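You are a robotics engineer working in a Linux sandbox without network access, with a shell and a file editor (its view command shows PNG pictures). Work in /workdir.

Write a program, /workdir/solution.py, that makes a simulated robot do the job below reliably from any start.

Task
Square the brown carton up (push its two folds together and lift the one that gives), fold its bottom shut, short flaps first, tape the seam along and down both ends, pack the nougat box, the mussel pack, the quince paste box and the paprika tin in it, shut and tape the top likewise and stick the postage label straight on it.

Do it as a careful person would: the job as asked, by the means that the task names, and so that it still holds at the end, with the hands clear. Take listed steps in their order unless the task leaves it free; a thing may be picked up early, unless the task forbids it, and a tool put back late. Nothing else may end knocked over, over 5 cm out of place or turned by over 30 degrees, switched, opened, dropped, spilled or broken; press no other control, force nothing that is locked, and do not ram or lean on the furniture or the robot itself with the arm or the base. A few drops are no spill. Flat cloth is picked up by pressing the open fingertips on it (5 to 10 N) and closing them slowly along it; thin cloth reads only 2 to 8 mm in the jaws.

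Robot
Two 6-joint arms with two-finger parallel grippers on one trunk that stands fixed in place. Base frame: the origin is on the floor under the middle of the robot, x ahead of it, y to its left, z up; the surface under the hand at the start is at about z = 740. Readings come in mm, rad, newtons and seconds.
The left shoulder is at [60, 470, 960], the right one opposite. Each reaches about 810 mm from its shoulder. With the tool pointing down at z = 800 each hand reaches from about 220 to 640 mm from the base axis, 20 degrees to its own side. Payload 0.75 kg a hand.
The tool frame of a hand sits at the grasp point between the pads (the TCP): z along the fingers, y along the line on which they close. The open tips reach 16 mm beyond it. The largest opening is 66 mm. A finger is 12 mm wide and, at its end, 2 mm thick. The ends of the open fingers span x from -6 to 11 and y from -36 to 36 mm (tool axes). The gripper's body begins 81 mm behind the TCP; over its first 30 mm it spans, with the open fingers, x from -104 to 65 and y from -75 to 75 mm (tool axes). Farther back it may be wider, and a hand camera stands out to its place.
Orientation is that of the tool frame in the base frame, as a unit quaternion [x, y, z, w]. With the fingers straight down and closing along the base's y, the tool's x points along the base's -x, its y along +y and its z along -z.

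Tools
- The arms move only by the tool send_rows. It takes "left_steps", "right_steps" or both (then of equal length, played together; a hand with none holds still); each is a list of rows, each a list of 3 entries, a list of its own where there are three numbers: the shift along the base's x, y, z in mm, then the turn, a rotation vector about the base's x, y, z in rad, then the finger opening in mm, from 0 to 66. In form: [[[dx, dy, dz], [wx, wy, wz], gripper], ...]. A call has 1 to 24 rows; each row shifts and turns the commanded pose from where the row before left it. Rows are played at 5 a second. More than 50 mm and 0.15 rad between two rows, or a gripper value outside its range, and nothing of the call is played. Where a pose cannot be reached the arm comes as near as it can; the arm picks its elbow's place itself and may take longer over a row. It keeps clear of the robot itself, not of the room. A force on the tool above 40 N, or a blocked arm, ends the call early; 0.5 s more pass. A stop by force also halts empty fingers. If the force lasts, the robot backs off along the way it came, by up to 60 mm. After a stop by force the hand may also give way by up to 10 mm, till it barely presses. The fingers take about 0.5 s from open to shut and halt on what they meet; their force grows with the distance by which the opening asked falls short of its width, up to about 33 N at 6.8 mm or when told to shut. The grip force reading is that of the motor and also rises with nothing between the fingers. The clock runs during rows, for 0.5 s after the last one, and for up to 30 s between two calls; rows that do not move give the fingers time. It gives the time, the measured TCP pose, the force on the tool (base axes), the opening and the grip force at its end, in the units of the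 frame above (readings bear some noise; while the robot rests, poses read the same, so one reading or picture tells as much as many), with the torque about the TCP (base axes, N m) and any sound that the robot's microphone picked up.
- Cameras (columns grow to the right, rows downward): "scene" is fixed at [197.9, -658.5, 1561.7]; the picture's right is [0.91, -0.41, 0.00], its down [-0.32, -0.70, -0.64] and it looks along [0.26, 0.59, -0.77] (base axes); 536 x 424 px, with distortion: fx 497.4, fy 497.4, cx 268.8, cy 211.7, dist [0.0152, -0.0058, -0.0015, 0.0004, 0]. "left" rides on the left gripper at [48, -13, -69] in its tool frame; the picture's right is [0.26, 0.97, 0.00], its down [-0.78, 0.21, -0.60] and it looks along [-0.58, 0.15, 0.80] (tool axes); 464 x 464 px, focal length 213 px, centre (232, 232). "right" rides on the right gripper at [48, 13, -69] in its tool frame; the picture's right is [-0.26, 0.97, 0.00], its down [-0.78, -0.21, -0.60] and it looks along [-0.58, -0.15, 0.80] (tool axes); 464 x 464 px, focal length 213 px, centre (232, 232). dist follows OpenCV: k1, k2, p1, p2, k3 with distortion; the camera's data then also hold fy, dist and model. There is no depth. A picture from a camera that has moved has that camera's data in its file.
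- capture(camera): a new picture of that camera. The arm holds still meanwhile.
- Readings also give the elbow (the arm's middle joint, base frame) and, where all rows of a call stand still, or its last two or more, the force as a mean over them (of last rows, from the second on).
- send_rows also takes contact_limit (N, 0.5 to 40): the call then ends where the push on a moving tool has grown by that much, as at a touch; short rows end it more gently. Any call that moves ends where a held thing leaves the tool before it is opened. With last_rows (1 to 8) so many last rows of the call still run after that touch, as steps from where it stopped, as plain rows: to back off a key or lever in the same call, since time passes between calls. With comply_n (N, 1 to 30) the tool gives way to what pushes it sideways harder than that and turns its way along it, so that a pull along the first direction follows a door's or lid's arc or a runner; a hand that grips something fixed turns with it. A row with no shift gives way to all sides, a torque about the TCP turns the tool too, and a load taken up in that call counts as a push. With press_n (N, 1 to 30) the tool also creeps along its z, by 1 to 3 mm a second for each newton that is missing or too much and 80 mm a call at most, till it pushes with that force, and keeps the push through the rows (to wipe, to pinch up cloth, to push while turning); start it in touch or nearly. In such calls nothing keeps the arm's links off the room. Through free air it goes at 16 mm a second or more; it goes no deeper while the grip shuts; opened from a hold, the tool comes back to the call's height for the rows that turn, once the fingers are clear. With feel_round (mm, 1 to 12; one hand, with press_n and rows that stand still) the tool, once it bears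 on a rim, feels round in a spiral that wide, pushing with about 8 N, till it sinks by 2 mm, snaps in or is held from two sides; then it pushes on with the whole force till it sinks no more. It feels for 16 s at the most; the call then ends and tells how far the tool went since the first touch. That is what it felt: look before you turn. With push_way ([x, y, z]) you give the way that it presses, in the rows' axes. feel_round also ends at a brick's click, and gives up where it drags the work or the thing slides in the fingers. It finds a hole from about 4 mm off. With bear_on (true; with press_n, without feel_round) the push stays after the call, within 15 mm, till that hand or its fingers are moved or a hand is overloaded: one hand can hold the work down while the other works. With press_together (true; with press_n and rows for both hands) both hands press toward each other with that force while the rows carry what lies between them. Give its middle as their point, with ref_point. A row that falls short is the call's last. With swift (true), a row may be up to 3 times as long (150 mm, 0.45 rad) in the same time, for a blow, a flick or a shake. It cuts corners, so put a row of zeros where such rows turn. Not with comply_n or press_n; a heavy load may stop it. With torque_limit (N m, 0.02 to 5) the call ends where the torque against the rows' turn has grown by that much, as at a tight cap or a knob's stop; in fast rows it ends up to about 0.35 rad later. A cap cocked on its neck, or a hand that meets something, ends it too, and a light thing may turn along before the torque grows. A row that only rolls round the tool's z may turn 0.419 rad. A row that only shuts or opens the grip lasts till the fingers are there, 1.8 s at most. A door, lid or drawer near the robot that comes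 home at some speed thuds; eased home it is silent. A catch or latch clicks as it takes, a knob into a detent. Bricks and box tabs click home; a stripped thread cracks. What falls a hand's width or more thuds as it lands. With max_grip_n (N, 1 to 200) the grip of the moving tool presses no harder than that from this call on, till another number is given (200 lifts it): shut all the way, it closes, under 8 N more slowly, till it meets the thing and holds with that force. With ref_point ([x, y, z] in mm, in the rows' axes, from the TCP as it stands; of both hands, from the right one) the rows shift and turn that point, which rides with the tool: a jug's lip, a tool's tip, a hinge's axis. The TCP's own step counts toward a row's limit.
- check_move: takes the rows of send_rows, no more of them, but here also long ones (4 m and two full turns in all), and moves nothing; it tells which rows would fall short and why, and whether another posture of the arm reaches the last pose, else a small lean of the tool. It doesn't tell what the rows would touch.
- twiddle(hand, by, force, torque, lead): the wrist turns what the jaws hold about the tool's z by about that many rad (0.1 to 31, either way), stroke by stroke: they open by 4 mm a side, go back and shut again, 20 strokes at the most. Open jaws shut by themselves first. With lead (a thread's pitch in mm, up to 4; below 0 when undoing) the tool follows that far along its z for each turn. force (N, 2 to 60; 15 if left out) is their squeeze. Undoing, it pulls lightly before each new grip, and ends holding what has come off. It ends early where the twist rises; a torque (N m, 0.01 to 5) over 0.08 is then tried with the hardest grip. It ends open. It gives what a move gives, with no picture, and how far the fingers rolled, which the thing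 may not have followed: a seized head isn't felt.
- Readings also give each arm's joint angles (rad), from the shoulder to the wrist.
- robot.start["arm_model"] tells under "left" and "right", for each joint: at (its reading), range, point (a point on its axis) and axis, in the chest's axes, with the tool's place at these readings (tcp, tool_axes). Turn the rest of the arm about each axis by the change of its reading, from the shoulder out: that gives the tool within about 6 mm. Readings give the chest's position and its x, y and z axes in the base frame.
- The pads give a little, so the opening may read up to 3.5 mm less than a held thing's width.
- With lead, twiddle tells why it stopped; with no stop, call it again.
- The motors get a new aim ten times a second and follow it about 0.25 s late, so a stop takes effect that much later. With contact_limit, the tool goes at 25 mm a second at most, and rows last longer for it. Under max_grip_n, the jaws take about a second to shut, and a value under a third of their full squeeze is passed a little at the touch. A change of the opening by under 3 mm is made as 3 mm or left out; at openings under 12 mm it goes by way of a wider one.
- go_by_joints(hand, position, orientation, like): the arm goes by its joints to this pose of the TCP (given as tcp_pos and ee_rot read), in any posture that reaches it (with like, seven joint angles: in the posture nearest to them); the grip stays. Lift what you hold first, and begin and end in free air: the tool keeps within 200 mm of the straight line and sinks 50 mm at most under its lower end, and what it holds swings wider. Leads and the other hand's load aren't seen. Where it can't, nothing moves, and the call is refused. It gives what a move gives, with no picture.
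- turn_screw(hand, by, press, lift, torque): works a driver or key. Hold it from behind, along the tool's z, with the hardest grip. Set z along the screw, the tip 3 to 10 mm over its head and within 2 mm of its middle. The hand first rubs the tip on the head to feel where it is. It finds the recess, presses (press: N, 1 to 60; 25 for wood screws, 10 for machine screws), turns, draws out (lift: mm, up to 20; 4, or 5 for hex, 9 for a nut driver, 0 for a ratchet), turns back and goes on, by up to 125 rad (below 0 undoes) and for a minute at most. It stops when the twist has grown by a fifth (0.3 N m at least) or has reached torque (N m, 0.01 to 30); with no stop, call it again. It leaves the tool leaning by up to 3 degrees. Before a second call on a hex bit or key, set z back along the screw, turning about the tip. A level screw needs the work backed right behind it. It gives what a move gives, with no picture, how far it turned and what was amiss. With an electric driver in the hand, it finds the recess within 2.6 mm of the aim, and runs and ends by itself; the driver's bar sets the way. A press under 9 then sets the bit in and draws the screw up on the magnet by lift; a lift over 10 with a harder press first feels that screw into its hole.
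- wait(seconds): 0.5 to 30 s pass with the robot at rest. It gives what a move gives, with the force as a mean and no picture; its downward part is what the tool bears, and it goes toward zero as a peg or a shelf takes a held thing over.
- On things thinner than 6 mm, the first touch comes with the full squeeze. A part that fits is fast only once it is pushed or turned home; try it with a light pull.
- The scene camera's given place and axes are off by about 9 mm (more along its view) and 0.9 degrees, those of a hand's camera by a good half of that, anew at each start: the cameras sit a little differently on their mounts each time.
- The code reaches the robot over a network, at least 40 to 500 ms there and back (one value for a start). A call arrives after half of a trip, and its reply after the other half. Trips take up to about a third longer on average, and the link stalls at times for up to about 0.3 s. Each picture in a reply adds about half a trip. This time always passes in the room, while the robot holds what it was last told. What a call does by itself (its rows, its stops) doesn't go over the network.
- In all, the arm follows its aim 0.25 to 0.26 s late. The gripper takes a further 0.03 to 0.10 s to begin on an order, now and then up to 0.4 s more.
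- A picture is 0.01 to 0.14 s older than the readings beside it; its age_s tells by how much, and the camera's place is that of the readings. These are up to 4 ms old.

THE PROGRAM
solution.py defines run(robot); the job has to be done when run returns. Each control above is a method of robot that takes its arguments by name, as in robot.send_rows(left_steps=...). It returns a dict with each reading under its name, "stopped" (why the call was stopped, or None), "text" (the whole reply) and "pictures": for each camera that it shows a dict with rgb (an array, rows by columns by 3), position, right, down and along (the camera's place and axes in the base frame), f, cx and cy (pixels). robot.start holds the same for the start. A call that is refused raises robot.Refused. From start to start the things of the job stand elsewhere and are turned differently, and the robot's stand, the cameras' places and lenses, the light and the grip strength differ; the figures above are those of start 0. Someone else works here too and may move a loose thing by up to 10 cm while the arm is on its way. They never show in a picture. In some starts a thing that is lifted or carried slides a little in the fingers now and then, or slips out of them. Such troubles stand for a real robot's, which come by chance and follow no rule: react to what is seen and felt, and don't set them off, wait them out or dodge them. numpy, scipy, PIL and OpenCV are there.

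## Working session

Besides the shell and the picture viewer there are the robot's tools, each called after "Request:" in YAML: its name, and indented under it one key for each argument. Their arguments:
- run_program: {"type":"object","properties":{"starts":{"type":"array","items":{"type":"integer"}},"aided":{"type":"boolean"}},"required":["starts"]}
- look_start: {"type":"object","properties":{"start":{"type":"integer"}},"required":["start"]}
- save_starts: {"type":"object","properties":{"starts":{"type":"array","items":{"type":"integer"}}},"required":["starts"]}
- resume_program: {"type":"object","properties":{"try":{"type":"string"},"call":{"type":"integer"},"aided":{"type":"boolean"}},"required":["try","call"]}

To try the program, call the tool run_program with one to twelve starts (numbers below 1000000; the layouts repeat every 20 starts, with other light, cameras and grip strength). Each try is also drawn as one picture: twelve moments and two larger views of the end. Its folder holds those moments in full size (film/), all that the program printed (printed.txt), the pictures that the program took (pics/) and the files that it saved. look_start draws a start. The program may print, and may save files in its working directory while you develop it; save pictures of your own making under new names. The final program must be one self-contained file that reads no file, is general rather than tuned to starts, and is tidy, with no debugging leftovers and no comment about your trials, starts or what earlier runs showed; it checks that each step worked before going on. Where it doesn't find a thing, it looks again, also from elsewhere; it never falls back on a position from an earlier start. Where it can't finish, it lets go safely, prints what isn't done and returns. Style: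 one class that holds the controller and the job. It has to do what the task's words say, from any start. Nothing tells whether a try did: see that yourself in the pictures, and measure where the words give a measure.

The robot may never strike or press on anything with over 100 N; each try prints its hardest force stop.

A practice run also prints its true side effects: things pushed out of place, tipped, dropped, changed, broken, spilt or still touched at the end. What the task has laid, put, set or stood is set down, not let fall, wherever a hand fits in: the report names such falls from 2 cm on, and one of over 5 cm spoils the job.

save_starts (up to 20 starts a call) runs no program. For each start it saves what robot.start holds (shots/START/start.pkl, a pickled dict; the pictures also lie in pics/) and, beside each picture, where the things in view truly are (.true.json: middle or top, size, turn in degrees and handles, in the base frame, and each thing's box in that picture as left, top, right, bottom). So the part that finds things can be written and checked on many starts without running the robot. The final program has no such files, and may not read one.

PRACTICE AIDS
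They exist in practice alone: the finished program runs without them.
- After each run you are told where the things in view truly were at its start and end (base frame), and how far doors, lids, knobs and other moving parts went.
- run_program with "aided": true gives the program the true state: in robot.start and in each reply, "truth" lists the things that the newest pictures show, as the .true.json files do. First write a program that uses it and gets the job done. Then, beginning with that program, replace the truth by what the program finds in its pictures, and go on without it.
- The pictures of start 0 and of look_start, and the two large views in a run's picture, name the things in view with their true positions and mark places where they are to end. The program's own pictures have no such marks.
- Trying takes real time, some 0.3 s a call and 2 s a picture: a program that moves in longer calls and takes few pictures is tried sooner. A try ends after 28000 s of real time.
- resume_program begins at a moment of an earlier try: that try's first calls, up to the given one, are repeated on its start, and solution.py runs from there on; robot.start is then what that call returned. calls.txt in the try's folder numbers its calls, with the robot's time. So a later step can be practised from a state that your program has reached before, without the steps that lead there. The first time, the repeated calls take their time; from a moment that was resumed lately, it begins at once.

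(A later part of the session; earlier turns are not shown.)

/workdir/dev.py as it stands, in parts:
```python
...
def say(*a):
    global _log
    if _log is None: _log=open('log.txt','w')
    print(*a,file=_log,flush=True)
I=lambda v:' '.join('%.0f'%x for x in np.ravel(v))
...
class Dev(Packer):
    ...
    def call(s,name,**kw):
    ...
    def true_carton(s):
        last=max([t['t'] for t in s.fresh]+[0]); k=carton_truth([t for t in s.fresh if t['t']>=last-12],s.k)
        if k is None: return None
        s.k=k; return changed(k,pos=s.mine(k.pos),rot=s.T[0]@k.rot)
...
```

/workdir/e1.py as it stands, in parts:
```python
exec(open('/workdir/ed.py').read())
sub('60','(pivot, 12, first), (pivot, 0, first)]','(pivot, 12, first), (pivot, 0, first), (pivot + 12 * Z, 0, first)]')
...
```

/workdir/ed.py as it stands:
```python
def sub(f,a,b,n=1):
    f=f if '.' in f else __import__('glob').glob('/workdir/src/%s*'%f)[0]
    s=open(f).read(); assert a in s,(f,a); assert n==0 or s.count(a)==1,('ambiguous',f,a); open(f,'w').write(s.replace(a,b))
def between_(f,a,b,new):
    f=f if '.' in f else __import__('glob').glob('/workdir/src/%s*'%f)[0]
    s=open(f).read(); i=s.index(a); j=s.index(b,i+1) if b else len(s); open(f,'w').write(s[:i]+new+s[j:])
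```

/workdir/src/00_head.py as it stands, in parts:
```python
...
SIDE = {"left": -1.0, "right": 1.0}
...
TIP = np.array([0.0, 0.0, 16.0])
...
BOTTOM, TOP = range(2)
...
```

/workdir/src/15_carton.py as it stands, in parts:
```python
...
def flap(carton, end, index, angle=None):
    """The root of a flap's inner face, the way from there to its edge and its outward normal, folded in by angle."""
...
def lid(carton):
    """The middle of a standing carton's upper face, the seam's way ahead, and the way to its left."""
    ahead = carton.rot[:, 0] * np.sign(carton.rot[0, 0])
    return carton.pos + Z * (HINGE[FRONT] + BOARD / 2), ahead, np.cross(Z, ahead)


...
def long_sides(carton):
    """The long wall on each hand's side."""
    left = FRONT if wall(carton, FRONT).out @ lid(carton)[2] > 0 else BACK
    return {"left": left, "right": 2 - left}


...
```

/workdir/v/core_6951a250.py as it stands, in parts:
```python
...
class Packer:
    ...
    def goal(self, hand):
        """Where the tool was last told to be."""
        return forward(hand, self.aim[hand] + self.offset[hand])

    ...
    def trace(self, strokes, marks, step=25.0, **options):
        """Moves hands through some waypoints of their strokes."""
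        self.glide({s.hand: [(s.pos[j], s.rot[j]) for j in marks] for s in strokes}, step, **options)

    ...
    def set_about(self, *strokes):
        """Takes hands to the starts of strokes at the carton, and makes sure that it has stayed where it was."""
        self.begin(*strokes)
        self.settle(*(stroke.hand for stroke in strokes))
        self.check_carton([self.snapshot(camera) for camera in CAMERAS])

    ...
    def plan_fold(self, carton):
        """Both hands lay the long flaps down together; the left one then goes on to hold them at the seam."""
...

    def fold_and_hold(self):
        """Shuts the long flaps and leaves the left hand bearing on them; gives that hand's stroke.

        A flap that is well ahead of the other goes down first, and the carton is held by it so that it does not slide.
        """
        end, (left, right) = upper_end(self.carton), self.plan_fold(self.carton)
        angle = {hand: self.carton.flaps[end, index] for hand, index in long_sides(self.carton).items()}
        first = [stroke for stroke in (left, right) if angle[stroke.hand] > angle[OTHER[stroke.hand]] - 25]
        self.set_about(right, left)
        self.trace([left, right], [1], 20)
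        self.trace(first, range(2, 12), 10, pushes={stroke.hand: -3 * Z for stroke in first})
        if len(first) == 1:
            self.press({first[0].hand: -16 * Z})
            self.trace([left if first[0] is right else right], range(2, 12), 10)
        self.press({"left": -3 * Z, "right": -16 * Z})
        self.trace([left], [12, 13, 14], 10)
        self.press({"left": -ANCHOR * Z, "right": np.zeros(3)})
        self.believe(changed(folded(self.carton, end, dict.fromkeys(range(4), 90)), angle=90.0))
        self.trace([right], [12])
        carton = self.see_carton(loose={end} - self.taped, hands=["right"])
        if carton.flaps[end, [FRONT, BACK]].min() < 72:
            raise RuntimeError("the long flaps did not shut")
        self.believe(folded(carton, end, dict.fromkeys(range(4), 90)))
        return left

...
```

```bash
cd /workdir && cat x_fold.py && cat src/20_motion.py
```

```text
exec(open('/workdir/dev.py').read())
def run(robot):
    d=Dev(robot); d.probing=False; d.verbose=False
    try:
        left,right=d.plan_fold(d.carton); d.set_about(right,left); d.trace([left,right],[1],20); k=d.carton
        for j in range(2,12):
            d.trace([left,right],[j],10,pushes=dict.fromkeys(SIDE,-.3*(j-1)*Z)); out=[]
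            for s in (left,right):
                f=flap(k,BOTTOM,long_sides(k)[s.hand],0); F=np.column_stack([-f.out,Z,f.along]); p,R=d.goal(s.hand)
                out.append('%s cmd %s is %s F %s'%(s.hand[0],I((p+R@TIP-f.hinge)@F),I((d.tip(s.hand)-f.hinge)@F),I(vec(*d.now[s.hand+'_force'])@F)))
            d.call('capture',camera='scene'); t=d.true_carton(); say(j,*out,'| shift',I((t.pos-k.pos)@F),'fl',I(t.flaps[0]),'up',I(t.rot[2]*100))
        say([np.degrees(np.arccos(-s.rot[2][2,2])) for s in (left,right)])
    except Exception: say(traceback.format_exc())

class Packer:
    """The arms' controller, the eyes and the job."""

    def __init__(self, robot):
        self.robot = robot
        self.now = robot.start
        self.rng = np.random.default_rng(0)
        self.offset = {h: np.zeros(6) for h in SIDE}
        self.grip = {h: OPEN for h in SIDE}
        self.load = {h: np.zeros((0, 4)) for h in SIDE}
        self.point = {h: TIP for h in SIDE}
        self.aim, self.slip, self.trim, self.push, self.sent = {}, {}, {}, {}, {}
        for hand in SIDE:
            self.restart(hand)
        self.table, self.table_edge = TABLE, 0.0
        self.body = [box((0, 0, 724), (360, 1400, 200))] + [box(shoulder(h) - 100 * Z, (230, 230, 120), corner=115) for h in SIDE]
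        self.world = {"stand": box((0, 0, 730), (350, 1400, 200))}
        self.errors = {camera: np.zeros(12) for camera in CAMERAS}
        self.mount, self.white, self.things, self.held, self.homes = {}, {}, {}, {}, {}
        self.troubles = RuntimeError, robot.Refused
        self.carton, self.doubted, self.taped, self.sealed = None, None, set(), set()
        self.passed, self.parked, self.inside, self.missed = set(), set(), {}, []
        self.heard, self.daring, self.firmer, self.fold_heights = "", 0, 0, (7, 10, 5.5, 8.5)

    # ------------------------------------------------------------------ readings

    def call(self, name, **arguments):
        reply = getattr(self.robot, name)(**arguments)
        if "t" in reply:
            self.now = reply
            self.heard += str(reply.get("heard", ""))
        return reply

    def reading(self, hand):
        """The joint angles as read, freed of their noise by the steadier reading of the tool's pose."""
        rough = np.delete(np.array(self.now[hand + "_joint angles"], float), 2)
        fine = inverse(hand, *self.read_pose(hand), rough[4] < 0)
        return fine if np.abs(fine - rough).max() < 0.02 else rough

    def read_pose(self, hand):
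        return (np.array(self.now[hand + "_tcp_pos"], float),
                Rotation.from_quat(self.now[hand + "_ee_rot"]).as_matrix())

    def joints(self, hand):
        return self.reading(hand) + self.offset[hand]

    def pose(self, hand):
        """Where the tool is."""
        return forward(hand, self.joints(hand))

    def goal(self, hand):
        """Where the tool was last told to be."""
        return forward(hand, self.aim[hand] + self.offset[hand])

    def tip(self, hand):
        """Where the point that the hand works with is."""
        pos, rot = self.pose(hand)
        return pos + rot @ self.point[hand]

    def gap(self, hand):
        return self.now[hand + "_finger_gap"]

    def emptied(self):
        """The hands whose fingers have shut on nothing where they held a thing; a label is too thin to tell."""
        return [hand for hand, name in self.held.items() if name != "label" and self.gap(hand) < 10]

    def pushing(self):
        return tuple(hand for hand in SIDE if self.push[hand].any())

    def restart(self, hand):
        """Takes the arm to be told to stay where it is, as it is after a stop."""
        self.aim[hand] = self.reading(hand)
        self.slip[hand], self.trim[hand], self.push[hand] = np.zeros(6), np.zeros(6), np.zeros(3)
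        self.sent[hand] = forward(hand, self.aim[hand] - joint_drag(hand, self.aim[hand])[0])

    # ------------------------------------------------------------------ moving

    def command(self, hand, q):
        """Aims at true joint angles q and gives the angles to command for them."""
        aim = q - self.offset[hand]
        step = aim - self.aim[hand]
        sag, friction = joint_drag(hand, aim)
        self.slip[hand] = np.clip(self.slip[hand] + step / 0.001, -1, 1)
        self.trim[hand] = self.trim[hand] * np.exp(-np.abs(step) / 0.25)
        self.aim[hand] = aim
        give = joint_give(hand, q, self.push[hand], self.point[hand]) if self.push[hand].any() else 0
        return aim - sag + self.slip[hand] * friction + self.trim[hand] + give

    def follow(self, paths, grips=None, pushes=None, **options):
        """Plays joint paths (one row each entry) of one or both hands.

        On the way, the force that a hand pushes with changes evenly to the one in pushes, and stays.
        """
        self.grip.update(grips or {})
        rows = {hand: [] for hand in paths}
        count = max(map(len, paths.values()))
        for i in range(count):
            for hand, force in (pushes or {}).items():
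                self.push[hand] = self.push[hand] + (force - self.push[hand]) / (count - i)
            poses = {h: forward(h, self.command(h, path[min(i, len(path) - 1)])) for h, path in paths.items()}
            size = max(max(norm(pos - self.sent[h][0]) / 49, norm(rotvec(rot @ self.sent[h][1].T)) / 0.147)
                       for h, (pos, rot) in poses.items())
            for hand, pose in poses.items():
                for pos, rot in zip(*between(self.sent[hand], pose, int(size) + 1)):
                    shift = np.round(pos - self.sent[hand][0], 1)
                    swing = np.round(rotvec(rot @ self.sent[hand][1].T), 3)
                    self.sent[hand] = self.sent[hand][0] + shift, turn(swing) @ self.sent[hand][1]
                    rows[hand].append([shift.tolist(), swing.tolist(), float(self.grip[hand])])
        for first in range(0, len(rows[hand]), 24):
            reply = self.call("send_rows", **{h + "_steps": r[first:first + 24] for h, r in rows.items()}, **options)
            short = [h for h in paths if any(key.startswith(h + " hand out of reach") for key in reply)]
            if reply["stopped"] or short:
                for hand in SIDE if reply["stopped"] else paths:
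                    self.restart(hand)
                    if short:
                        self.by_joints(hand, self.joints(hand))
                raise RuntimeError(reply["stopped"] or f"the {short[0]} hand fell short")
            for hand in self.emptied():
                raise RuntimeError(f"the {self.held[hand]} has left the tool")

    def solve(self, hand, pos, rot):
        """The joint path for a row of tool poses, in the wrist's present posture."""
        path = inverse(hand, np.asarray(pos, float), rot, self.aim[hand][4] + self.offset[hand][4] < 0)
        if np.isnan(path).any():
            raise RuntimeError(f"the {hand} hand cannot reach")
        return path

    def glide(self, ways, step=25.0, **options):
        """Moves hands in step with each other along straight lines through their lists of poses."""
        last, paths = {hand: self.goal(hand) for hand in ways}, {hand: [] for hand in ways}
        for poses in zip(*ways.values()):
            poses = dict(zip(ways, poses))
            count = max(max(norm(pos - last[h][0]) / step, norm(rotvec(rot @ last[h][1].T)) / 0.1, 1)
                        for h, (pos, rot) in poses.items())
            for hand, pose in poses.items():
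                paths[hand] += list(self.solve(hand, *between(last[hand], pose, int(np.ceil(count - 1e-6)))))
            last = poses
        self.follow(paths, **options)

    def trace(self, strokes, marks, step=25.0, **options):
        """Moves hands through some waypoints of their strokes."""
        self.glide({s.hand: [(s.pos[j], s.rot[j]) for j in marks] for s in strokes}, step, **options)

    def shift(self, hand, *moves, step=25.0, **options):
        pos, rot = self.goal(hand)
        self.glide({hand: [(pos + move, rot) for move in np.cumsum(moves, 0)]}, step, **options)

    def press(self, pushes, rows=4):
        """Changes the forces that hands push with where they are."""
        self.follow({h: [self.aim[h] + self.offset[h]] * rows for h in pushes}, pushes=pushes)

    def set_grip(self, hand, opening, rows=3, **options):
        self.follow({hand: [self.aim[hand] + self.offset[hand]] * rows}, {hand: opening}, **options)

    def settle(self, *hands, tolerance=2.0):
        """Nudges hands in free air until they stand where they were told to."""
        for _ in range(3):
            paths = {}
            for hand in hands:
                if norm(self.pose(hand)[0] - self.goal(hand)[0]) > tolerance:
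                    error = self.reading(hand) - self.aim[hand]
                    error = np.where(np.abs(error) > vec(1.5, 1.5, 2, 4, 4, 6) / 1000, np.clip(error, -0.04, 0.04), 0)
                    way = np.where(error == 0, self.slip[hand], -np.sign(error))
                    # A joint that must turn back is led short, so that it does not overshoot.
                    short = 0.2 * (way - self.slip[hand]) * joint_drag(hand, self.aim[hand])[1]
                    self.trim[hand], self.slip[hand] = self.trim[hand] - error - short, way
                    paths[hand] = [self.aim[hand] + self.offset[hand]] * 2
            if not paths:
                return
            self.follow(paths)

    def held_up(self):
        """How far each hand stays above where it was told to be."""
        return vec(*(self.pose(hand)[0][2] - self.goal(hand)[0][2] for hand in SIDE))

    def sink(self, hands, by, **options):
        self.glide({hand: [(self.goal(hand)[0] - by * Z, self.goal(hand)[1])] for hand in hands}, 4, **options)

    def touch_down(self):
        """Lowers each hand little by little until it rests on the table."""
        free = self.held_up()
        for _ in range(7):
            free = np.minimum(free, self.held_up())
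            aloft = list(itertools.compress(SIDE, self.held_up() - free < 3.5))
            if aloft:
                self.sink(aloft, 2.5)

    # ------------------------------------------------------------------ planning

    def balls(self, hand, q, opening=None):
        """Centres and radii of balls that fill the arm, and how many of them (the first) may touch things."""
        fingers, body = hand_balls(hand, self.grip[hand] if opening is None else opening)
        local = np.vstack([self.load[hand], fingers, body])
        elbow, wrist, pos, rot = links(hand, q)
        part = np.linspace(0, 0.85, 6)[:, None]
        centres = np.concatenate([pos[..., None, :] + local[:, :3] @ np.swapaxes(rot, -1, -2),
                                  elbow[..., None, :] + part * (wrist - elbow)[..., None, :]], -2)
        return centres, np.r_[local[:, 3], np.full(6, 38.0)], len(local) - len(body)

    def clearance(self, hand, q, opening=None, touch=(), ignore=(), other=None):
        """How far the arm stays from everything at each of the joint vectors q.

        The fingers and what they hold may meet the things named in touch. The other arm is taken
        to stand at the joint angles other, or where it is.
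        """
        centres, radii, soft = self.balls(hand, q, opening)
        lowest, highest = centres.reshape(-1, 3).min(0) - 100, centres.reshape(-1, 3).max(0) + 100
        room = np.full(q.shape[:-1], 60.0)
        for name, b in self.world.items():
            span = np.abs(b.rot) @ b.half
            if name.startswith(tuple(ignore)) or (b.centre + span < lowest).any() or (b.centre - span > highest).any():
                continue
            first = soft if name.startswith(tuple(touch)) else 0
            room = np.minimum(room, (box_distance(b, centres[..., first:, :]) - radii[first:]).min(-1))
        if lowest[0] < 200 and "stand" not in ignore:
            # The robot refuses to come nearer to its own body, so that room counts threefold.
            room = np.minimum(room, 3 * (room_from(self.body, SHELL, *forward(hand, q - self.offset[hand])) - 6))
        if "arm" not in ignore:
            theirs, their_radii, _ = self.balls(OTHER[hand], self.joints(OTHER[hand]) if other is None else other)
            room = np.minimum(room, apart(centres, radii, theirs, their_radii) - 10)
        return room

    def choose(self, hand, pos, rot, cost=0.0, want=20.0, least=3.0, leap=(), opening=OPEN, touch=(), ignore=(),
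               beside=None):
        """Picks the best of several strokes, given as poses [option, waypoint].

        Gives a record with the option's index, its poses, its joint angles and its strain (lower is
        better). From the waypoints in leap, the arm will travel to the next by any way. Meanwhile,
        the other hand may go through the stroke beside.
        """
        pos, rot = np.broadcast_arrays(np.asarray(pos, float)[..., None], rot)
        pos, count, least = pos[..., 0], len(pos), least - self.daring
        q = np.concatenate([inverse(hand, pos, rot, flipped) for flipped in (False, True)])
        read = q - self.offset[hand]
        slack = np.minimum(read - LOW, HIGH - read).min((-1, -2))
        slack = np.minimum(slack, q[..., 2].min(-1) - ELBOW_BEND - 0.38 + self.daring / 100)
        slack = np.minimum(slack, np.abs(read[..., 4]).min(-1) - 0.15)
        steps = np.abs(np.diff(q, axis=1))
        jump = np.delete(steps, list(leap), 1).max((-1, -2), initial=0)
        way_there = 0.3 * np.abs(q[:, 0] - self.joints(hand)) @ JOINT_COST
        score = (np.tile(cost + np.zeros(count), 2) + 10 * np.maximum(0.3 - slack, 0) + way_there
                 + 0.3 * steps[:, list(leap)].sum(1) @ JOINT_COST)
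        order = [i for i in np.argsort(score) if slack[i] > 0.05 and jump[i] < 1.2 and score[i] < np.inf][:1200]
        best = None
        for first in range(0, len(order), 24):
            some = np.array(order[first:first + 24])
            if best and score[some[0]] > best.score:
                break
            room = self.clearance(hand, q[some], opening, touch, ignore + ("arm",)).min(-1)
            if beside and room.max() > least:
                mine, theirs = self.balls(hand, q[some], opening), self.balls(beside.hand, beside.q, beside.opening)
                for j in range(0, len(beside.q), len(beside.q) // 6 + 1):
                    room = np.minimum(room, apart(mine[0][:, j], mine[1], theirs[0][j], theirs[1]) - 5)
            total = np.where(room > least, score[some] + 0.4 * np.maximum(want - room, 0), np.inf)
            k = np.argmin(total)
            if total[k] < (best.score if best else np.inf):
                index = some[k] % count
                best = Record(hand=hand, index=index, q=q[some[k]], pos=pos[index].copy(), rot=rot[index],
                              score=total[k], strain=total[k] - way_there[some[k]], opening=opening)
        if not best:
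            raise RuntimeError(f"the {hand} hand cannot get there")
        return best

    def route(self, hand, start, end, opening, margin=25.0):
        """Joint waypoints from start to end that keep clear of everything, by a margin if they can."""
        ends = np.array([start, end])
        end_points = forward(hand, ends)[0]
        end_room = np.minimum(self.clearance(hand, ends, opening), 0.8 * margin) - 3

        def clear(q):
            away = norm(forward(hand, q)[0][:, None] - end_points) + 60 * norm((q[:, None] - ends)[..., 3:])
            return self.clearance(hand, q, opening) > np.minimum(end_room + margin * away / 125, margin).min(-1)

        def passable(a, b):
            return clear(np.linspace(a, b, int(np.abs(b - a) @ JOINT_COST / 0.07) + 3)).all()

        if passable(start, end):
            return [end]
        nodes = [start, end]
        for q in ends:
            pos, rot = forward(hand, q)
            ways = [Z, -rot[:, 2], unit(Z - rot[:, 2] + 1e-6), unit(shoulder(hand) + 400 * Z - pos)]
            lifted = pos + np.array([way * far for way in ways for far in (40, 90, 160, 250)])
            nodes += list(inverse(hand, lifted, np.broadcast_to(rot, (len(lifted), 3, 3)), q[4] < 0))
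        nodes = np.array([q for q in nodes if not np.isnan(q).any()])
        for spread in (0.15, 0.3, 0.5):
            a, b = (nodes[self.rng.integers(len(nodes), size=90)] for _ in range(2))
            mixed = a + self.rng.random((90, 1)) * (b - a) + self.rng.normal(0, spread, (90, 6))
            mixed[:, 1] -= self.rng.random(90) * 2 * spread
            extra = np.vstack([nodes[2:], mixed])
            read = extra - self.offset[hand]
            extra = extra[((read > LOW + 0.08) & (read < HIGH - 0.08)).all(-1) & (extra[:, 2] > 0.4)]
            nodes = np.vstack([ends, extra[clear(extra)]])
            length = norm((nodes[:, None] - nodes) * JOINT_COST) + 0.15
            length[0, 1] = length[1, 0] = np.inf
            passed = set()
            for _ in range(150):
                far, before = dijkstra(length + 0.15 * length ** 2, indices=1, return_predecessors=True)
                if np.isinf(far[0]):
                    break
                chain = [0]
                while chain[-1] != 1:
                    chain.append(before[chain[-1]])
                for i, j in zip(chain, chain[1:]):
                    if (i, j) not in passed and not passable(nodes[i], nodes[j]):
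                        length[i, j] = length[j, i] = np.inf
                        break
                    passed.add((i, j))
                else:
                    return list(nodes[chain[1:]])
        if margin > 8:
            return self.route(hand, start, end, opening, margin / 2)
        raise RuntimeError(f"no clear way for the {hand} arm")

    def by_joints(self, hand, q, depth=0):
        """One straight move in joint space, for where rows would meet the wrist's singularity."""
        before = self.aim[hand], self.slip[hand], self.trim[hand]
        command = self.command(hand, q)
        pos, rot = forward(hand, command)
        try:
            reply = self.call("go_by_joints", hand=hand, position=pos.tolist(), like=np.insert(command, 2, 0).tolist(),
                              orientation=Rotation.from_matrix(rot).as_quat().tolist())
        except self.robot.Refused as refusal:
            self.aim[hand], self.slip[hand], self.trim[hand] = before
            if depth == 3:
                raise RuntimeError(str(refusal)) from refusal
            middle = (self.aim[hand] + self.offset[hand] + q) / 2
            if abs(middle[4]) < 0.15:
                middle[4] = np.copysign(0.15, middle[4])
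            self.by_joints(hand, middle, depth + 1)
            self.by_joints(hand, q, depth + 1)
            return
        self.sent[hand] = pos, rot
        if reply["stopped"]:
            for h in SIDE:
                self.restart(h)
            raise RuntimeError(reply["stopped"])

    def pass_through(self, hand, waypoints, grips, pace):
        last, path = self.aim[hand] + self.offset[hand], []
        for q in waypoints:
            wrist = vec(last[4], q[4]) - self.offset[hand][4]
            if wrist[0] * wrist[1] < 0 or np.abs(wrist).min() < 0.14:
                if path:
                    self.follow({hand: path}, grips)
                self.by_joints(hand, q)
                path = []
            else:
                pos, rot = forward(hand, np.linspace(last, q, 11))
                rows = max(norm(np.diff(pos, axis=0)).max() * 10 / 45, np.abs(q - last).max() / 0.16,
                           norm(rotvec(rot[1:] @ np.swapaxes(rot[:-1], 1, 2))).max() * 10 / 0.135)
                path += list(np.linspace(last, q, int(rows / pace) + 2)[1:])
            last = q
        self.follow({hand: path + [last]}, grips)
        if np.abs(self.joints(hand) - last).max() > 0.1:
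            self.restart(hand)
            raise RuntimeError(f"the {hand} arm did not arrive")

    def travel(self, hand, end, grip=None, pace=1.0):
        """Takes the arm through free air to the joint angles end."""
        grip = self.grip[hand] if grip is None else grip
        if grip != self.grip[hand] and self.clearance(hand, self.joints(hand), OPEN) < 5:
            self.travel(hand, end, None, pace)
            self.set_grip(hand, grip)
            return
        for tries_left in (2, 1, 0):
            start, opening = self.aim[hand] + self.offset[hand], max(grip, self.grip[hand])
            try:
                waypoints = self.route(hand, start, end, opening)
            except RuntimeError:
                waypoints = self.route(hand, start, at_rest(hand), opening) + self.route(hand, at_rest(hand), end, opening)
            try:
                self.pass_through(hand, waypoints, {hand: grip}, pace)
                return
            except RuntimeError as stop:
                if not tries_left or "left the tool" in str(stop):
                    raise

    def rest(self, hand):
        self.travel(hand, at_rest(hand))

    def begin(self, *strokes, busy=(), pace=1.0):
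        """Takes hands to the starts of their strokes; an arm that is in the way, and not busy, makes room."""
        for stroke in strokes:
            other = OTHER[stroke.hand]
            way = stroke.q if len(strokes) == 1 else stroke.q[:1]
            if other not in busy and self.clearance(stroke.hand, way, ignore=tuple(self.world)).min() < 25:
                self.rest(other)
            self.travel(stroke.hand, stroke.q[0], None if stroke.hand in self.held else stroke.opening, pace)
            busy += (stroke.hand,)
```

```bash
cd /workdir && ls runs | tail -8 && cat runs/153*/log.txt 2>/dev/null | cut -c1-220 | tail -20; cat runs/153*/printed.txt | tail -20 | cut -c1-220; cat dev.py; cat src/10_math.py
```

```text
149_start271
149_start290
149_start291
149_start296
150_start271
151_start271
152_start271
153_start271
loaded /workdir/runs/149_start271/ck_580.00.pkl
   [257] fit 0.40 c 429 -178 859 yaw -31.3 up 0 -100 -0 th 88 fl 3 90 -3 87 | 0 0 0 0 (lrs, 0 s)
         true    c 430 -178 859 yaw -31.6 up 0 -100 0 th 87 fl 1 92 -1 92 | 0 -0 1 -1  err -1 0 0 0.3
2 l cmd -10 52 -0 is -11 48 0 F -5 0 20 r cmd -6 52 -0 is -6 51 0 F -9 -2 -4 | shift 2 1 0 fl 2 92 1 91 up -0 -100 -1
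3 l cmd 1 52 -0 is -8 48 -3 F -8 2 20 r cmd 4 52 0 is 4 50 -0 F -12 -0 -4 | shift 6 -0 -1 fl 8 92 6 91 up 0 -100 0
4 l cmd 11 50 0 is -4 48 -8 F -11 2 21 r cmd 14 50 -0 is 12 48 1 F -15 0 -4 | shift 7 -0 -1 fl 15 92 12 91 up -0 -100 0
5 l cmd 19 48 -0 is -0 45 -9 F -11 3 16 r cmd 23 46 0 is 20 45 0 F -15 3 -3 | shift 7 -0 -1 fl 25 92 17 91 up -0 -100 0
6 l cmd 27 44 -0 is 4 41 -11 F -13 4 20 r cmd 31 40 0 is 28 38 1 F -14 3 -3 | shift 5 -0 -2 fl 39 92 19 91 up -0 -100 0
7 l cmd 34 38 -0 is 6 38 -13 F -15 5 18 r cmd 37 34 -0 is 34 32 1 F -16 3 -4 | shift 3 -0 -2 fl 50 92 22 91 up -0 -100 0
8 l cmd 40 32 -0 is 14 35 -13 F -14 7 18 r cmd 42 28 -0 is 39 26 2 F -16 5 -3 | shift 3 -0 -2 fl 60 92 35 91 up -0 -100 0
9 l cmd 44 25 -0 is 20 30 -13 F -12 8 10 r cmd 46 21 -0 is 44 19 2 F -14 5 -3 | shift 3 -0 -2 fl 71 92 47 91 up -0 -100 0
10 l cmd 48 16 -0 is 41 24 -6 F -6 7 10 r cmd 49 14 0 is 48 14 2 F -3 9 0 | shift 3 -0 -1 fl 79 92 71 91 up 0 -100 0
11 l cmd 50 3 -0 is 52 6 0 F -0 8 -5 r cmd 50 2 -0 is 52 4 0 F 2 10 2 | shift 5 -0 -1 fl 90 92 90 91 up 0 -100 0
[np.float64(68.0), np.float64(45.0)]
import sys, glob, pickle, time, traceback, os, copy
sys.path.insert(0,'/workdir')
import build
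_src=build.source(); _core='/workdir/v/core_%x.py'%(__import__('zlib').crc32(_src.encode()))
if not os.path.exists(_core): open(_core,'w').write(_src)
exec(compile(_src,_core,'exec'))
np.set_printoptions(suppress=True,precision=2,linewidth=200)
_log=None
def say(*a):
    global _log
    if _log is None: _log=open('log.txt','w')
    print(*a,file=_log,flush=True)
I=lambda v:' '.join('%.0f'%x for x in np.ravel(v))
def carton_truth(truth,old=None):
    T={t['name'].replace('brown carton ',''):t for t in truth}
    ths=[T[n]['now'] if n[0] in 'lr' else 180-T[n]['now'] for n in T if n.endswith(' wall')]
    if not ths and old is None: return None
    th=ths[0] if ths else old.angle; e=vec(np.cos(np.radians(th)),0,np.sin(np.radians(th))); m=vec(e[2],0,-e[0])
    C={'front':-72.5*e-1.85*Z,'back':72.5*e+1.85*Z,'left':-105*X-1.85*m,'right':105*X+1.85*m}
    P,Q=[],[]
    for n,t in T.items():
        w=n.split()
        if n=='brown carton': P.append(C['front']);Q.append(t['centre'])
        elif n.endswith(' wall'): P.append(C[w[0]]);Q.append(t['centre'])
        elif n.endswith(' flap'): P.append(C[w[0]]+Y*(48.5 if w[0] in('front','back') else 45)*(1 if w[1]=='top' else -1));Q.append(t['pivot'])
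    P,Q=np.array(P),np.array(Q,float)
    if len(P)<3: return None
    R=Rotation.align_vectors(Q-Q.mean(0),P-P.mean(0))[0].as_matrix(); c=Q.mean(0)-R@P.mean(0)
    F=np.zeros((2,4)) if old is None else old.flaps.copy(); seen=np.zeros((2,4),bool)
    for n,t in T.items():
        if n.endswith(' flap'): ij=int(n.split()[1]=='top'),'frbl'.index(n[0]); F[ij]=t['now']; seen[ij]=True
    return Record(pos=c,rot=R,angle=th,flaps=F,seen=seen,res=np.abs(P@R.T+c-Q).max())
TN={'label':'postage label','gun':'red tape gun'}
def kstr(k): return 'c %s yaw %.1f up %s th %.0f fl %s | %s'%(I(k.pos),heading(k.rot[:,0]),I(k.rot[2]*100),k.angle,I(k.flaps[0]),I(k.flaps[1]))
def slim(v): return changed(v,tone=None,edges=None,clear=np.packbits(v.clear>0.5))
def fat(v,white):
    v=changed(v,clear=np.unpackbits(v.clear)[:v.rgb.shape[0]*v.rgb.shape[1]].reshape(v.rgb.shape[:2]).astype('f')); v.tone=(tones(v.rgb)-white[v.camera][0])*white[v.camera][1]; v.edges=edge_fields(v); return v
class Dev(Packer):
    verbose=False; depth=0
    def __init__(s,robot):
        s.n=0; s.truth={}; s.fresh=[]; s.T=np.eye(3),np.zeros(3); s.done=[]; s.k=None; s.npic=0
        Packer.__init__(s,robot); st=robot.start
        if st['t']>0:
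            for f in sorted(glob.glob('/workdir/runs/*/ck_%.2f.pkl'%st['t']))[::-1]:
                d=pickle.load(open(f,'rb'))
                if all(np.allclose(d['now'][h+'_tcp_pos'],st[h+'_tcp_pos'],atol=.5) for h in SIDE):
                    d.pop('now'); s.__dict__.update(d); s.sealed=set(s.sealed); s.taped|=s.sealed; s.fix(); say('loaded',f); break
            else: print('NO CHECKPOINT'); raise SystemExit
    def fix(s):
        s.passed=set(s.passed)
        if isinstance(s.inside,list):
            k=s.carton; s.inside={n:box((s.world['carton with '+n].centre-k.pos)@k.rot,2*s.world['carton with '+n].half,k.rot.T@s.world['carton with '+n].rot) for n in s.inside}
    def ck(s,name=''):
        s.call('wait',seconds=.5)
        d={k:v for k,v in s.__dict__.items() if k not in('robot','troubles','verbose','depth','until')}
        pickle.dump(d,open('ck_%.2f.pkl'%s.now['t'],'wb')); say('CK',name,'call',s.n,'t %.0f'%s.now['t'])
    def call(s,name,**kw):
        try: r=Packer.call(s,name,**kw)
        except s.robot.Refused as e: say('  REFUSED',name,e); raise
        s.n+=1
        if name=='capture':
            s.fresh=[t for t in s.fresh if t['t']>s.now['t']-25]+[dict(t,t=s.now['t']) for t in r.get('truth',[])]
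            for t in r.get('truth',[]): s.truth[t['name']]=t
        if r.get('stopped'): say('  [%d] STOPPED'%s.n,r['stopped'][:140])
        for k in r:
            if 'out of reach' in k or ('heard' in k and str(r[k]).replace('rip','').strip(', ')): say('  [%d] !'%s.n,k[:30],r[k])
        return r
    def rep(s,*hs,tag=''):
        out=[]
        for h in hs:
            p,R=s.pose(h); pc,Rc=s.goal(h)
            out.append(f"{h[0]} {I(p)} e {I(p-pc)} F {I(s.now[h+'_force'])}"+(f" gap {s.gap(h)}" if s.grip[h]<66 else ''))
        say(f"    [{s.n}]",tag,' | '.join(out),str(s.now.get('heard','')))
    def follow(s,paths,*a,**k):
        Packer.follow(s,paths,*a,**k)
        if s.verbose and sys._getframe(1).f_code.co_name not in('pass_through','settle'): s.rep(*paths,tag=where())
    def mine(s,p): return s.T[0]@vec(*p)+s.T[1]
    def true_carton(s):
        last=max([t['t'] for t in s.fresh]+[0]); k=carton_truth([t for t in s.fresh if t['t']>=last-12],s.k)
        if k is None: return None
        s.k=k; return changed(k,pos=s.mine(k.pos),rot=s.T[0]@k.rot)
    def state(s,tag=''):
        s.call('capture',camera='scene'); k=s.true_carton(); say('    ',tag,'true',k and kstr(k)); return k
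    def centre(s,n):
        t=s.things[n]; return t.place[:3]+(spin(Z,t.place[3])@t.shape.boxes[0].centre if n in GOODS else 0)
    def align(s):
        ns=[n for n in s.things if TN.get(n,n) in s.truth]; k=carton_truth(list(s.truth.values()))
        if not ns: return
        P=np.array([s.truth[TN.get(n,n)]['centre'] for n in ns]+[k.pos]); Q=np.array([s.centre(n) for n in ns]+[s.carton.pos])
        R=Rotation.align_vectors((Q-Q.mean(0))*[1,1,0],(P-P.mean(0))*[1,1,0])[0].as_matrix(); t=Q.mean(0)-R@P.mean(0); t[2]=s.table-TABLE; s.T=R,t
        say('frame: yaw %.1f shift at centre'%heading(R[:,0]),I(s.mine((400,-150,740))-(400,-150,740)),'res',[I(r) for r in P@R.T+t-Q],'edge %.0f'%s.table_edge,[n for n in('leaflet','basin') if n not in s.world])
    def map_table(s,views):
        Packer.map_table(s,views); s.align(); say('offsets',[np.degrees(s.offset[h]) for h in SIDE],kstr(s.carton))
    def match_carton(s,guesses,views,**f):
        t0=time.process_time(); k=Packer.match_carton(s,guesses,views,**f); t=s.true_carton()
        pickle.dump(dict(guesses=guesses,views=[slim(v) for v in views],f=f,white=s.white,true=t,fit=k,table=s.table,world=s.world),open('fit_%04d.pkl'%s.n,'wb'))
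        say('   [%d] fit %.2f'%(s.n,k.score),kstr(k),'(%s, %.0f s)'%(''.join(v.camera[0] for v in views),time.process_time()-t0))
        if t: say('         true   ',kstr(t),' err',I(k.pos-t.pos),'%.1f'%wrap(heading(k.rot[:,0])-heading(t.rot[:,0]),360))
        return k
    def place_flat(s,fit):
        Packer.place_flat(s,fit); t=s.true_carton(); say('   flat e %.2f c %.2f'%(fit.edge,fit.colour),kstr(s.carton),'| true',t and kstr(t))
    def spot(s,n,views,*a):
        old=s.things[n]; r=Packer.spot(s,n,views,*a); t=s.truth.get(TN.get(n,n)); f=refine(s.things[n].shape,s.things[n].place,views,first=3)
        pickle.dump(dict(name=n,thing=old,views=[slim(v) for v in views],white=s.white,true=t and dict(t,mine=s.mine(t['centre'])),table=s.table,world=s.world),open('spot_%04d.pkl'%s.n,'wb'))
        say('   [%d] spot'%s.n,n,'moved',r and '%.1f'%r,'e %.2f c %.2f'%(f.edge,f.colour),I(s.things[n].place),*(['err',I(s.centre(n)-s.mine(t['centre'])),'%.1f'%wrap(s.things[n].place[3]-t['yaw']-heading(s.T[0][:,0]),90),'tilt',t['tilt']] if t else [])); return r
    def move_good(s,n,plan,place): say('   move',n,I(s.things[n].place),'->',I(place)); return Packer.move_good(s,n,plan,place)
    def tape_cover(s):
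        r=Packer.tape_cover(s); say('   tape cover',np.array(r)); return r
    def best_place(s,plan,usual,spread):
        t0=time.process_time(); pl,l=Packer.best_place(s,plan,usual,spread); k=put_at(s.carton,*pl)
        say('  place',I(k.pos[:2]),'%.0f'%wrap(heading(k.rot[:,0]),180),'strain %.1f'%l,'now',I(s.carton.pos[:2]),'%.0f'%wrap(heading(s.carton.rot[:,0]),180),'strain %.1f'%s.strain(plan,s.carton),'(%.0f s)'%(time.process_time()-t0)); return pl,l
    def attempt(s,step,*a):
        name=step.__name__+' '+' '.join(str(x) if not isinstance(x,Record) else I(x.pos[:2]) for x in a)
        s.ck(name)
        if getattr(s,'until',None) and s.until(s,name): raise SystemExit
        def logged(*a):
            try: step(*a)
            except s.troubles as e: s.fails=getattr(s,'fails',0)+1; say('  FAILED',name,':',e,'@',' < '.join('%s:%d'%(f.name,f.lineno) for f in traceback.extract_tb(e.__traceback__)[::-1][:5] if 'core' in f.filename)); raise
        logged.__name__=step.__name__
        return Packer.attempt(s,logged,*a)
    def steps(s):
        def wrapped(n,f):
            def g():
                say('==',n,'t %.0f'%s.now['t'])
                try: f()
                except s.troubles as e: say('GAVE UP',e,'@',' < '.join('%s:%d'%(f.name,f.lineno) for f in traceback.extract_tb(e.__traceback__)[::-1][:6] if 'core' in f.filename)); raise
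                s.done.append(n)
            return g
        return {n:wrapped(n,f) for n,f in Packer.steps(s).items() if n not in s.done}
def where():
    f=sys._getframe(1)
    while f and f.f_code.co_name in('follow','glide','trace','shift','press','set_grip','roll_to','where'): f=f.f_back
    return '%s:%d'%(f.f_code.co_name,f.f_lineno)
def why(d,h,q,opening=None,touch=(),ignore=()):
    c,r,soft=d.balls(h,q,opening); out=[]
    for n,b in d.world.items():
        if n.startswith(tuple(ignore)): continue
        f=soft if n.startswith(tuple(touch)) else 0; D=box_distance(b,c[...,f:,:])-r[f:]; j,m=np.unravel_index(D.argmin(),D.shape)
        p,R=forward(h,q[j]); out.append((D.min(),n,j,I((c[j,m+f]-p)@R)))
    return '; '.join('%s %.0f @%d (%s)'%(n,x,j,l) for x,n,j,l in sorted(out)[:2])
def go(robot,until=None,verbose=True,**kw):
    d=Dev(robot); d.until=until; d.verbose=verbose; d.__dict__.update(kw)
    try: d.work()
    except SystemExit: pass
    except Exception: say(traceback.format_exc()); print(traceback.format_exc()[-300:])
    say('end t %.0f calls %d'%(d.now['t'],d.n)); return d
def choose_dev(s,hand,pos,rot,cost=0.0,want=20.0,least=3.0,leap=(),opening=OPEN,touch=(),ignore=(),beside=None):
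    st=[];f=sys._getframe(1)
    while f and len(st)<8: st.append(f.f_code.co_name); f=f.f_back
    talk=getattr(s,'talk',True) and not set(st)&{'strain','way_to_stand','reach_toward','best_spot','peek','easiest'} and st[3:4]!=['pack_good'] or getattr(s,'talk',0)==2
    try: b=Packer.choose(s,hand,pos,rot,cost,want,least,leap,opening,touch,ignore,beside)
    except RuntimeError:
        if talk:
            try: b=Packer.choose(s,hand,pos,rot,cost,want,-200,leap,opening,touch,ignore); say('   no option',hand,sys._getframe(1).f_code.co_name,why(s,hand,b.q,opening,touch,ignore))
            except RuntimeError:
                P,R=np.broadcast_arrays(np.asarray(pos,float)[...,None],rot); q=np.concatenate([inverse(hand,P[...,0],R,f) for f in(0,1)]); r=q-s.offset[hand]
                say('   no option',hand,sys._getframe(1).f_code.co_name,'of',len(q),'reach',(q[...,2]>ELBOW_BEND+.43).sum(0),'limits',((np.minimum(r-LOW,HIGH-r).min(-1)>.05)&(np.abs(r[...,4])>.2)&(q[...,2]>ELBOW_BEND+.43)).sum(0))
        raise
    if talk and s.clearance(hand,b.q,opening,touch,ignore+('arm',)).min()<min(want,10)-5: say('   tight',hand,sys._getframe(1).f_code.co_name,why(s,hand,b.q,opening,touch,ignore))
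    return b
Dev.choose=choose_dev
def roll_dev(d,*marks,**k):
    if not getattr(d,'probing',True) or not hasattr(d.robot,'capture'): return Packer.roll_to(d,*marks,**k)
    v=d.verbose; d.verbose=False; n=len(d.heard)
    try: Packer.roll_to(d,*marks,**k)
    finally: d.verbose=v
    top,ahead,left=lid(d.carton); F=np.column_stack([ahead,left,Z]); h=''.join(w[0] for w in d.heard[n:].replace('rip','rip ').replace('snap','snap ').replace(',','').split()).upper()
    line='%-12s enc %s gap %.1f'%(I(marks[-1]),I((d.tip('right')-top)@F),d.gap('right'))
    if marks[-1][2]>45 or marks[-1][1]<-35 or marks[-1][0]==30:
        t={x['name']:x for x in d.call('capture',camera='scene').get('truth',[])}.get('red tape gun')
        if t and d.k:
            top2,a2,l2=lid(changed(d.k,pos=d.mine(d.k.pos),rot=d.T[0]@d.k.rot)); F2=np.column_stack([a2,l2,Z]); c=(d.mine(t['centre'])-top2)@F2; w=unit(c-(d.mine(t['handles'][0])-top2)@F2)
            side=unit(np.cross(w,-Y)); side=side*np.sign(np.cross(w,side)@-Y); x=np.cos(.185)*w-np.sin(.185)*side; y=np.sin(.185)*w+np.cos(.185)*side
            line+=' | true %s lean %.0f tilt %s G %.0f'%(I(c+141.5*x-50.5*y),np.degrees(np.arctan2(x[0],-x[2])),t['tilt'],d.now['right_grasp_force'])
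    say('    [%d] roll'%d.n,line,h)
Dev.roll_to=roll_dev

def vec(*values):
    return np.array(values, float)


def norm(v):
    return np.linalg.norm(v, axis=-1)


def unit(v):
    v = np.asarray(v, float)
    return v / norm(v)[..., None]


def wrap(angle, period=2 * np.pi):
    return (angle + period / 2) % period - period / 2


def turn(rotvec):
    rotvec = np.asarray(rotvec, float)
    return Rotation.from_rotvec(rotvec.reshape(-1, 3)).as_matrix().reshape(rotvec.shape + (3,))


def spin(axis, degrees):
    return turn(np.radians(degrees)[..., None] * unit(axis))


def rotvec(rot):
    return Rotation.from_matrix(rot.reshape(-1, 3, 3)).as_rotvec().reshape(rot.shape[:-1])


def heading(v):
    return np.degrees(np.arctan2(v[1], v[0]))


def frame(z, x=None, y=None):
    """The rotation with this z axis and its x (or y) axis as near as can be to the one given."""
    z = unit(z)
    x = np.cross(y, z) if x is None else np.asarray(x, float)
    x = unit(x - z * (x * z).sum(-1, keepdims=True))
    return np.stack([x, np.cross(z, x), z + 0 * x], -1)


def about(axis, angle):
    """Rotations about a coordinate axis (0, 1 or 2), for an array of angles in rad."""
    rot = np.zeros(np.shape(angle) + (3, 3))
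    i, j = (axis + 1) % 3, (axis + 2) % 3
    rot[..., axis, axis] = 1
    rot[..., i, i] = rot[..., j, j] = np.cos(angle)
    rot[..., j, i] = np.sin(angle)
    rot[..., i, j] = -rot[..., j, i]
    return rot


def shoulder(hand):
    return vec(60, -470 * SIDE[hand], 960)


def links(hand, q):
    """Elbow, wrist, TCP and tool rotation for joint angles q (any number of them at once)."""
    s = SIDE[hand]
    base = about(2, s * q[..., 0])
    elbow = shoulder(hand) + UPPER_ARM * (base @ about(1, q[..., 1] + ELBOW_BEND))[..., 2]
    fore = base @ about(1, q[..., 1] + q[..., 2])
    wrist = elbow + FOREARM * fore[..., 2]
    rot = fore @ about(2, s * q[..., 3]) @ about(1, q[..., 4]) @ about(2, s * q[..., 5])
    return elbow, wrist, wrist + HAND * rot[..., 2], rot


def forward(hand, q):
    return links(hand, q)[2:]


def inverse(hand, pos, rot, flipped=False):
    """Joint angles for tool poses, NaN where the pose is too far."""
    s = SIDE[hand]
    w = pos - HAND * rot[..., 2] - shoulder(hand)
    cos = ((w * w).sum(-1) - UPPER_ARM ** 2 - FOREARM ** 2) / (2 * UPPER_ARM * FOREARM)
    bend = np.arccos(np.clip(cos, -1, 1))
    q1 = np.arctan2(w[..., 1], w[..., 0])
    q2 = (np.arctan2(np.hypot(w[..., 0], w[..., 1]), w[..., 2]) - ELBOW_BEND
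          - np.arctan2(FOREARM * np.sin(bend), UPPER_ARM + FOREARM * np.cos(bend)))
    q3 = bend + ELBOW_BEND
    m = np.swapaxes(about(2, q1) @ about(1, q2 + q3), -1, -2) @ rot
    q4 = wrap(s * np.arctan2(m[..., 1, 2], m[..., 0, 2]) + np.pi * flipped)
    q5 = np.arccos(np.clip(m[..., 2, 2], -1, 1)) * (-1 if flipped else 1)
    q6 = wrap(s * np.arctan2(m[..., 2, 1], -m[..., 2, 0]) + np.pi * flipped)
    q = np.stack([s * q1, q2, q3, q4, q5, q6], -1)
    return np.where(np.abs(cos)[..., None] <= 1, q, np.nan)


def at_rest(hand):
    return inverse(hand, vec(280, -520 * SIDE[hand], 1050), frame(-Z, x=-X))


def joint_drag(hand, q):
    """How far each joint sags under the arm's weight, and how far its friction makes it trail (rad)."""
    elbow, wrist, _, rot = links(hand, q)
    lever = 0.35 * elbow + 0.65 * wrist + 32 * rot[:, 2] - shoulder(hand)
    weight = np.hypot(lever[0], lever[1]) / 400
    return vec(0, 26 * weight, 4, 0, 1, 0) / 1000, vec(3.6, 7.5 + 13 * weight, 7.2, 3.6, 4.5, 4.3) / 1000


def joint_give(hand, q, force, point):
    """How far the joints give when a point of the tool (in its own frame) pushes with a force."""
    pos, rot = forward(hand, np.vstack([q, q + 1e-5 * np.eye(6)]))
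    places = pos + rot @ point
    return (places[1:] - places[0]) @ force / 1e-2 / STIFFNESS


def between(start, end, count):
    """Poses after start up to end, in count even steps."""
    part = np.arange(1, count + 1)[:, None] / count
    swing = rotvec(end[1] @ start[1].T)
    return start[0] + part * (end[0] - start[0]), turn(part * swing) @ start[1]


def stacked(path):
    """Turns a list of waypoints, each with the poses of all options, into poses [option, waypoint]."""
    return [np.stack(column, 1) for column in zip(*path)]


def box(centre, size, rot=None, corner=0.0):
    """A box whose edges along its z are rounded by corner."""
    return Record(centre=np.array(centre, float), half=np.array(size, float) / 2,
                  rot=np.eye(3) if rot is None else rot, corner=corner)


def box_distance(b, points):
    def outside(s, t):
        return np.hypot(np.maximum(s, 0), np.maximum(t, 0)) + np.minimum(np.maximum(s, t), 0)

    d = np.abs((points - b.centre) @ b.rot) - b.half
    return outside(outside(d[..., 0] + b.corner, d[..., 1] + b.corner) - b.corner, d[..., 2])


def gun_boxes(pos, rot):
    """The tape gun's roll, handle and head; its x points from the handle to the roller."""
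    parts = {"gun roll": ((35, 9, 0), (108, 108, 58), 54), "gun handle": ((-87, -18, -3), (134, 24, 34), 0),
             "gun head": ((112, -30, 0), (84, 66, 58), 20)}
    return {name: box(pos + rot @ vec(*at), size, rot, corner) for name, (at, size, corner) in parts.items()}


def fill(b, radius):
    """Balls (x, y, z, radius) that roughly fill a box."""
    radius = min(radius, max(b.half.min(), 5.0))
    spans = np.maximum(b.half - radius, 0)
    axes = [np.linspace(-s, s, int(np.ceil(s / radius * 1.2)) + 1) for s in spans]
    points = np.array(list(itertools.product(*axes))) @ b.rot.T + b.centre
    return np.column_stack([points, np.full(len(points), radius)])


def apart(centres, radii, theirs, their_radii):
    """How far sets of balls stay from one other set."""
    flat = centres.reshape(-1, 3)
    near = ((theirs > flat.min(0) - 140) & (theirs < flat.max(0) + 140)).all(-1)
    theirs = theirs[near]
    square = (centres ** 2).sum(-1)[..., None] - 2 * centres @ theirs.T + (theirs ** 2).sum(-1)
    return (np.sqrt(np.maximum(square, 0)) - radii[:, None] - their_radii[near]).min((-1, -2), initial=100)


def hand_balls(hand, opening):
    """Balls that fill the fingers, and balls that fill the rest of the hand, in the tool frame."""
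    fingers, body = [], []
    for side in (-1, 1):
        for z in (15, 6, -4, -15, -27, -40):
            radius, half = 1 + (16 - z) * 0.197, 5 + (16 - z) * 0.41
            fingers += [(x * (half - radius), side * (opening / 2 + radius), z, radius) for x in (-1, 0, 1)]
        body += [(x, side * (opening / 2 + 12), -64, 14) for x in (-9, 9)]
        body += [(-95, side * 15, -107, 10), (-95, side * 15, -133, 10)]
    body += [(x, y, -91, 12) for x in (-24, 14) for y in np.linspace(-64, 64, 7)]
    body += [(x, 13 * SIDE[hand], -84, 16) for x in (34, 51)]
    body += [(x, 0, -120, 25) for x in (-45, -78)]
    body += [(0, 0, z, 35) for z in (-120, -155, -190, -220)]
    return np.array(fingers, float), np.array(body, float)
```

```bash
cd /workdir && cat > /tmp/e.py <<'E'
exec(open('/workdir/ed.py').read())
sub('60','''    def fold_and_hold(self):''','''    def lay_down(self, *strokes):
        """Sweeps long flaps down. Their spring would bend the arms back, so the hands lean against it."""
        left = lid(self.carton)[2]
        for marks, inward, down in (((2, 3, 4), 5, 0), ((5, 6, 7, 8), 5, 2), ((9, 10, 11), 0, 3)):
            self.trace(strokes, marks, 10, pushes={s.hand: inward * SIDE[s.hand] * left - down * Z for s in strokes})

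    def fold_and_hold(self):''')
sub('60','''        self.trace(first, range(2, 12), 10, pushes={stroke.hand: -3 * Z for stroke in first})
''','''        self.lay_down(*first)
''')
sub('60','''            self.trace([left if first[0] is right else right], range(2, 12), 10)
''','''            self.lay_down(left if first[0] is right else right)
''')
E
python3 /tmp/e.py; grep -n "^SIDE\|^STIFF\|^ANCHOR\|^TIP" src/00_head.py; grep -n "def on_flap" -A8 src/15_carton.py; grep -n "def lid" -A8 src/15_carton.py
cat > x_fold.py <<'E'
exec(open('/workdir/dev.py').read())
def run(robot):
    d=Dev(robot); d.probing=False; d.verbose=False
    try:
        left,right=d.plan_fold(d.carton); d.set_about(right,left); d.trace([left,right],[1],20); k=d.carton; L=lid(k)[2]
        for j in range(2,12):
            a=np.interp(j,(1,4,8,11),(0,5,5,0)); b=np.interp(j,(1,4,8,11),(0,0,2,3))
            d.trace([left,right],[j],10,pushes={h:a*SIDE[h]*L-b*Z for h in SIDE}); out=[]
            for s in (left,right):
                f=flap(k,BOTTOM,long_sides(k)[s.hand],0); F=np.column_stack([-f.out,Z,f.along]); p,R=d.goal(s.hand)
                out.append('%s cmd %s is %s F %s'%(s.hand[0],I((p+R@TIP-f.hinge)@F),I((d.tip(s.hand)-f.hinge)@F),I(vec(*d.now[s.hand+'_force'])@F)))
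            d.call('capture',camera='scene'); t=d.true_carton(); say(j,*out,'| shift',I((t.pos-k.pos)@F),'fl',I(t.flaps[0]),'up',I(t.rot[2]*100))
        say([np.degrees(np.arccos(-s.rot[2][2,2])) for s in (left,right)])
    except Exception: say(traceback.format_exc())
E
cp x_fold.py solution.py
```

```text
16:SIDE = {"left": -1.0, "right": 1.0}
25:STIFFNESS = np.array([200.0, 300.0, 300.0, 100.0, 100.0, 30.0])
27:TIP = np.array([0.0, 0.0, 16.0])
32:ANCHOR = 24.0  # the force with which one hand holds the carton down while the other tapes it
162:def on_flap(f, side, rot, reach=52.0):
163-    """The TCP where shut fingers meet a flap's outer (side 1) or inner face, with their tips or their flank."""
164-    normal, fingers = side * f.out, rot[..., 2]
165-    slope = np.minimum(np.arctan2(-fingers @ normal, -fingers @ f.way) - np.radians(22), 0)[..., None]
166-    edge = f.hinge + f.out * BOARD * (side > 0) + FLAP * f.way
167-    return touching(edge - (FLAP - reach) * (f.way * np.cos(slope) + normal * np.sin(slope)), normal, rot)
168-
169-
170-def astride(f, skew, roll):
109:def lid(carton):
110-    """The middle of a standing carton's upper face, the seam's way ahead, and the way to its left."""
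111-    ahead = carton.rot[:, 0] * np.sign(carton.rot[0, 0])
112-    return carton.pos + Z * (HINGE[FRONT] + BOARD / 2), ahead, np.cross(Z, ahead)
113-
114-
115-def top_spots(carton):
116-    """Places on the upper face of a flat or a shut carton that bear a fingertip."""
117-    up = np.argmax(np.abs(carton.rot[2]))
```

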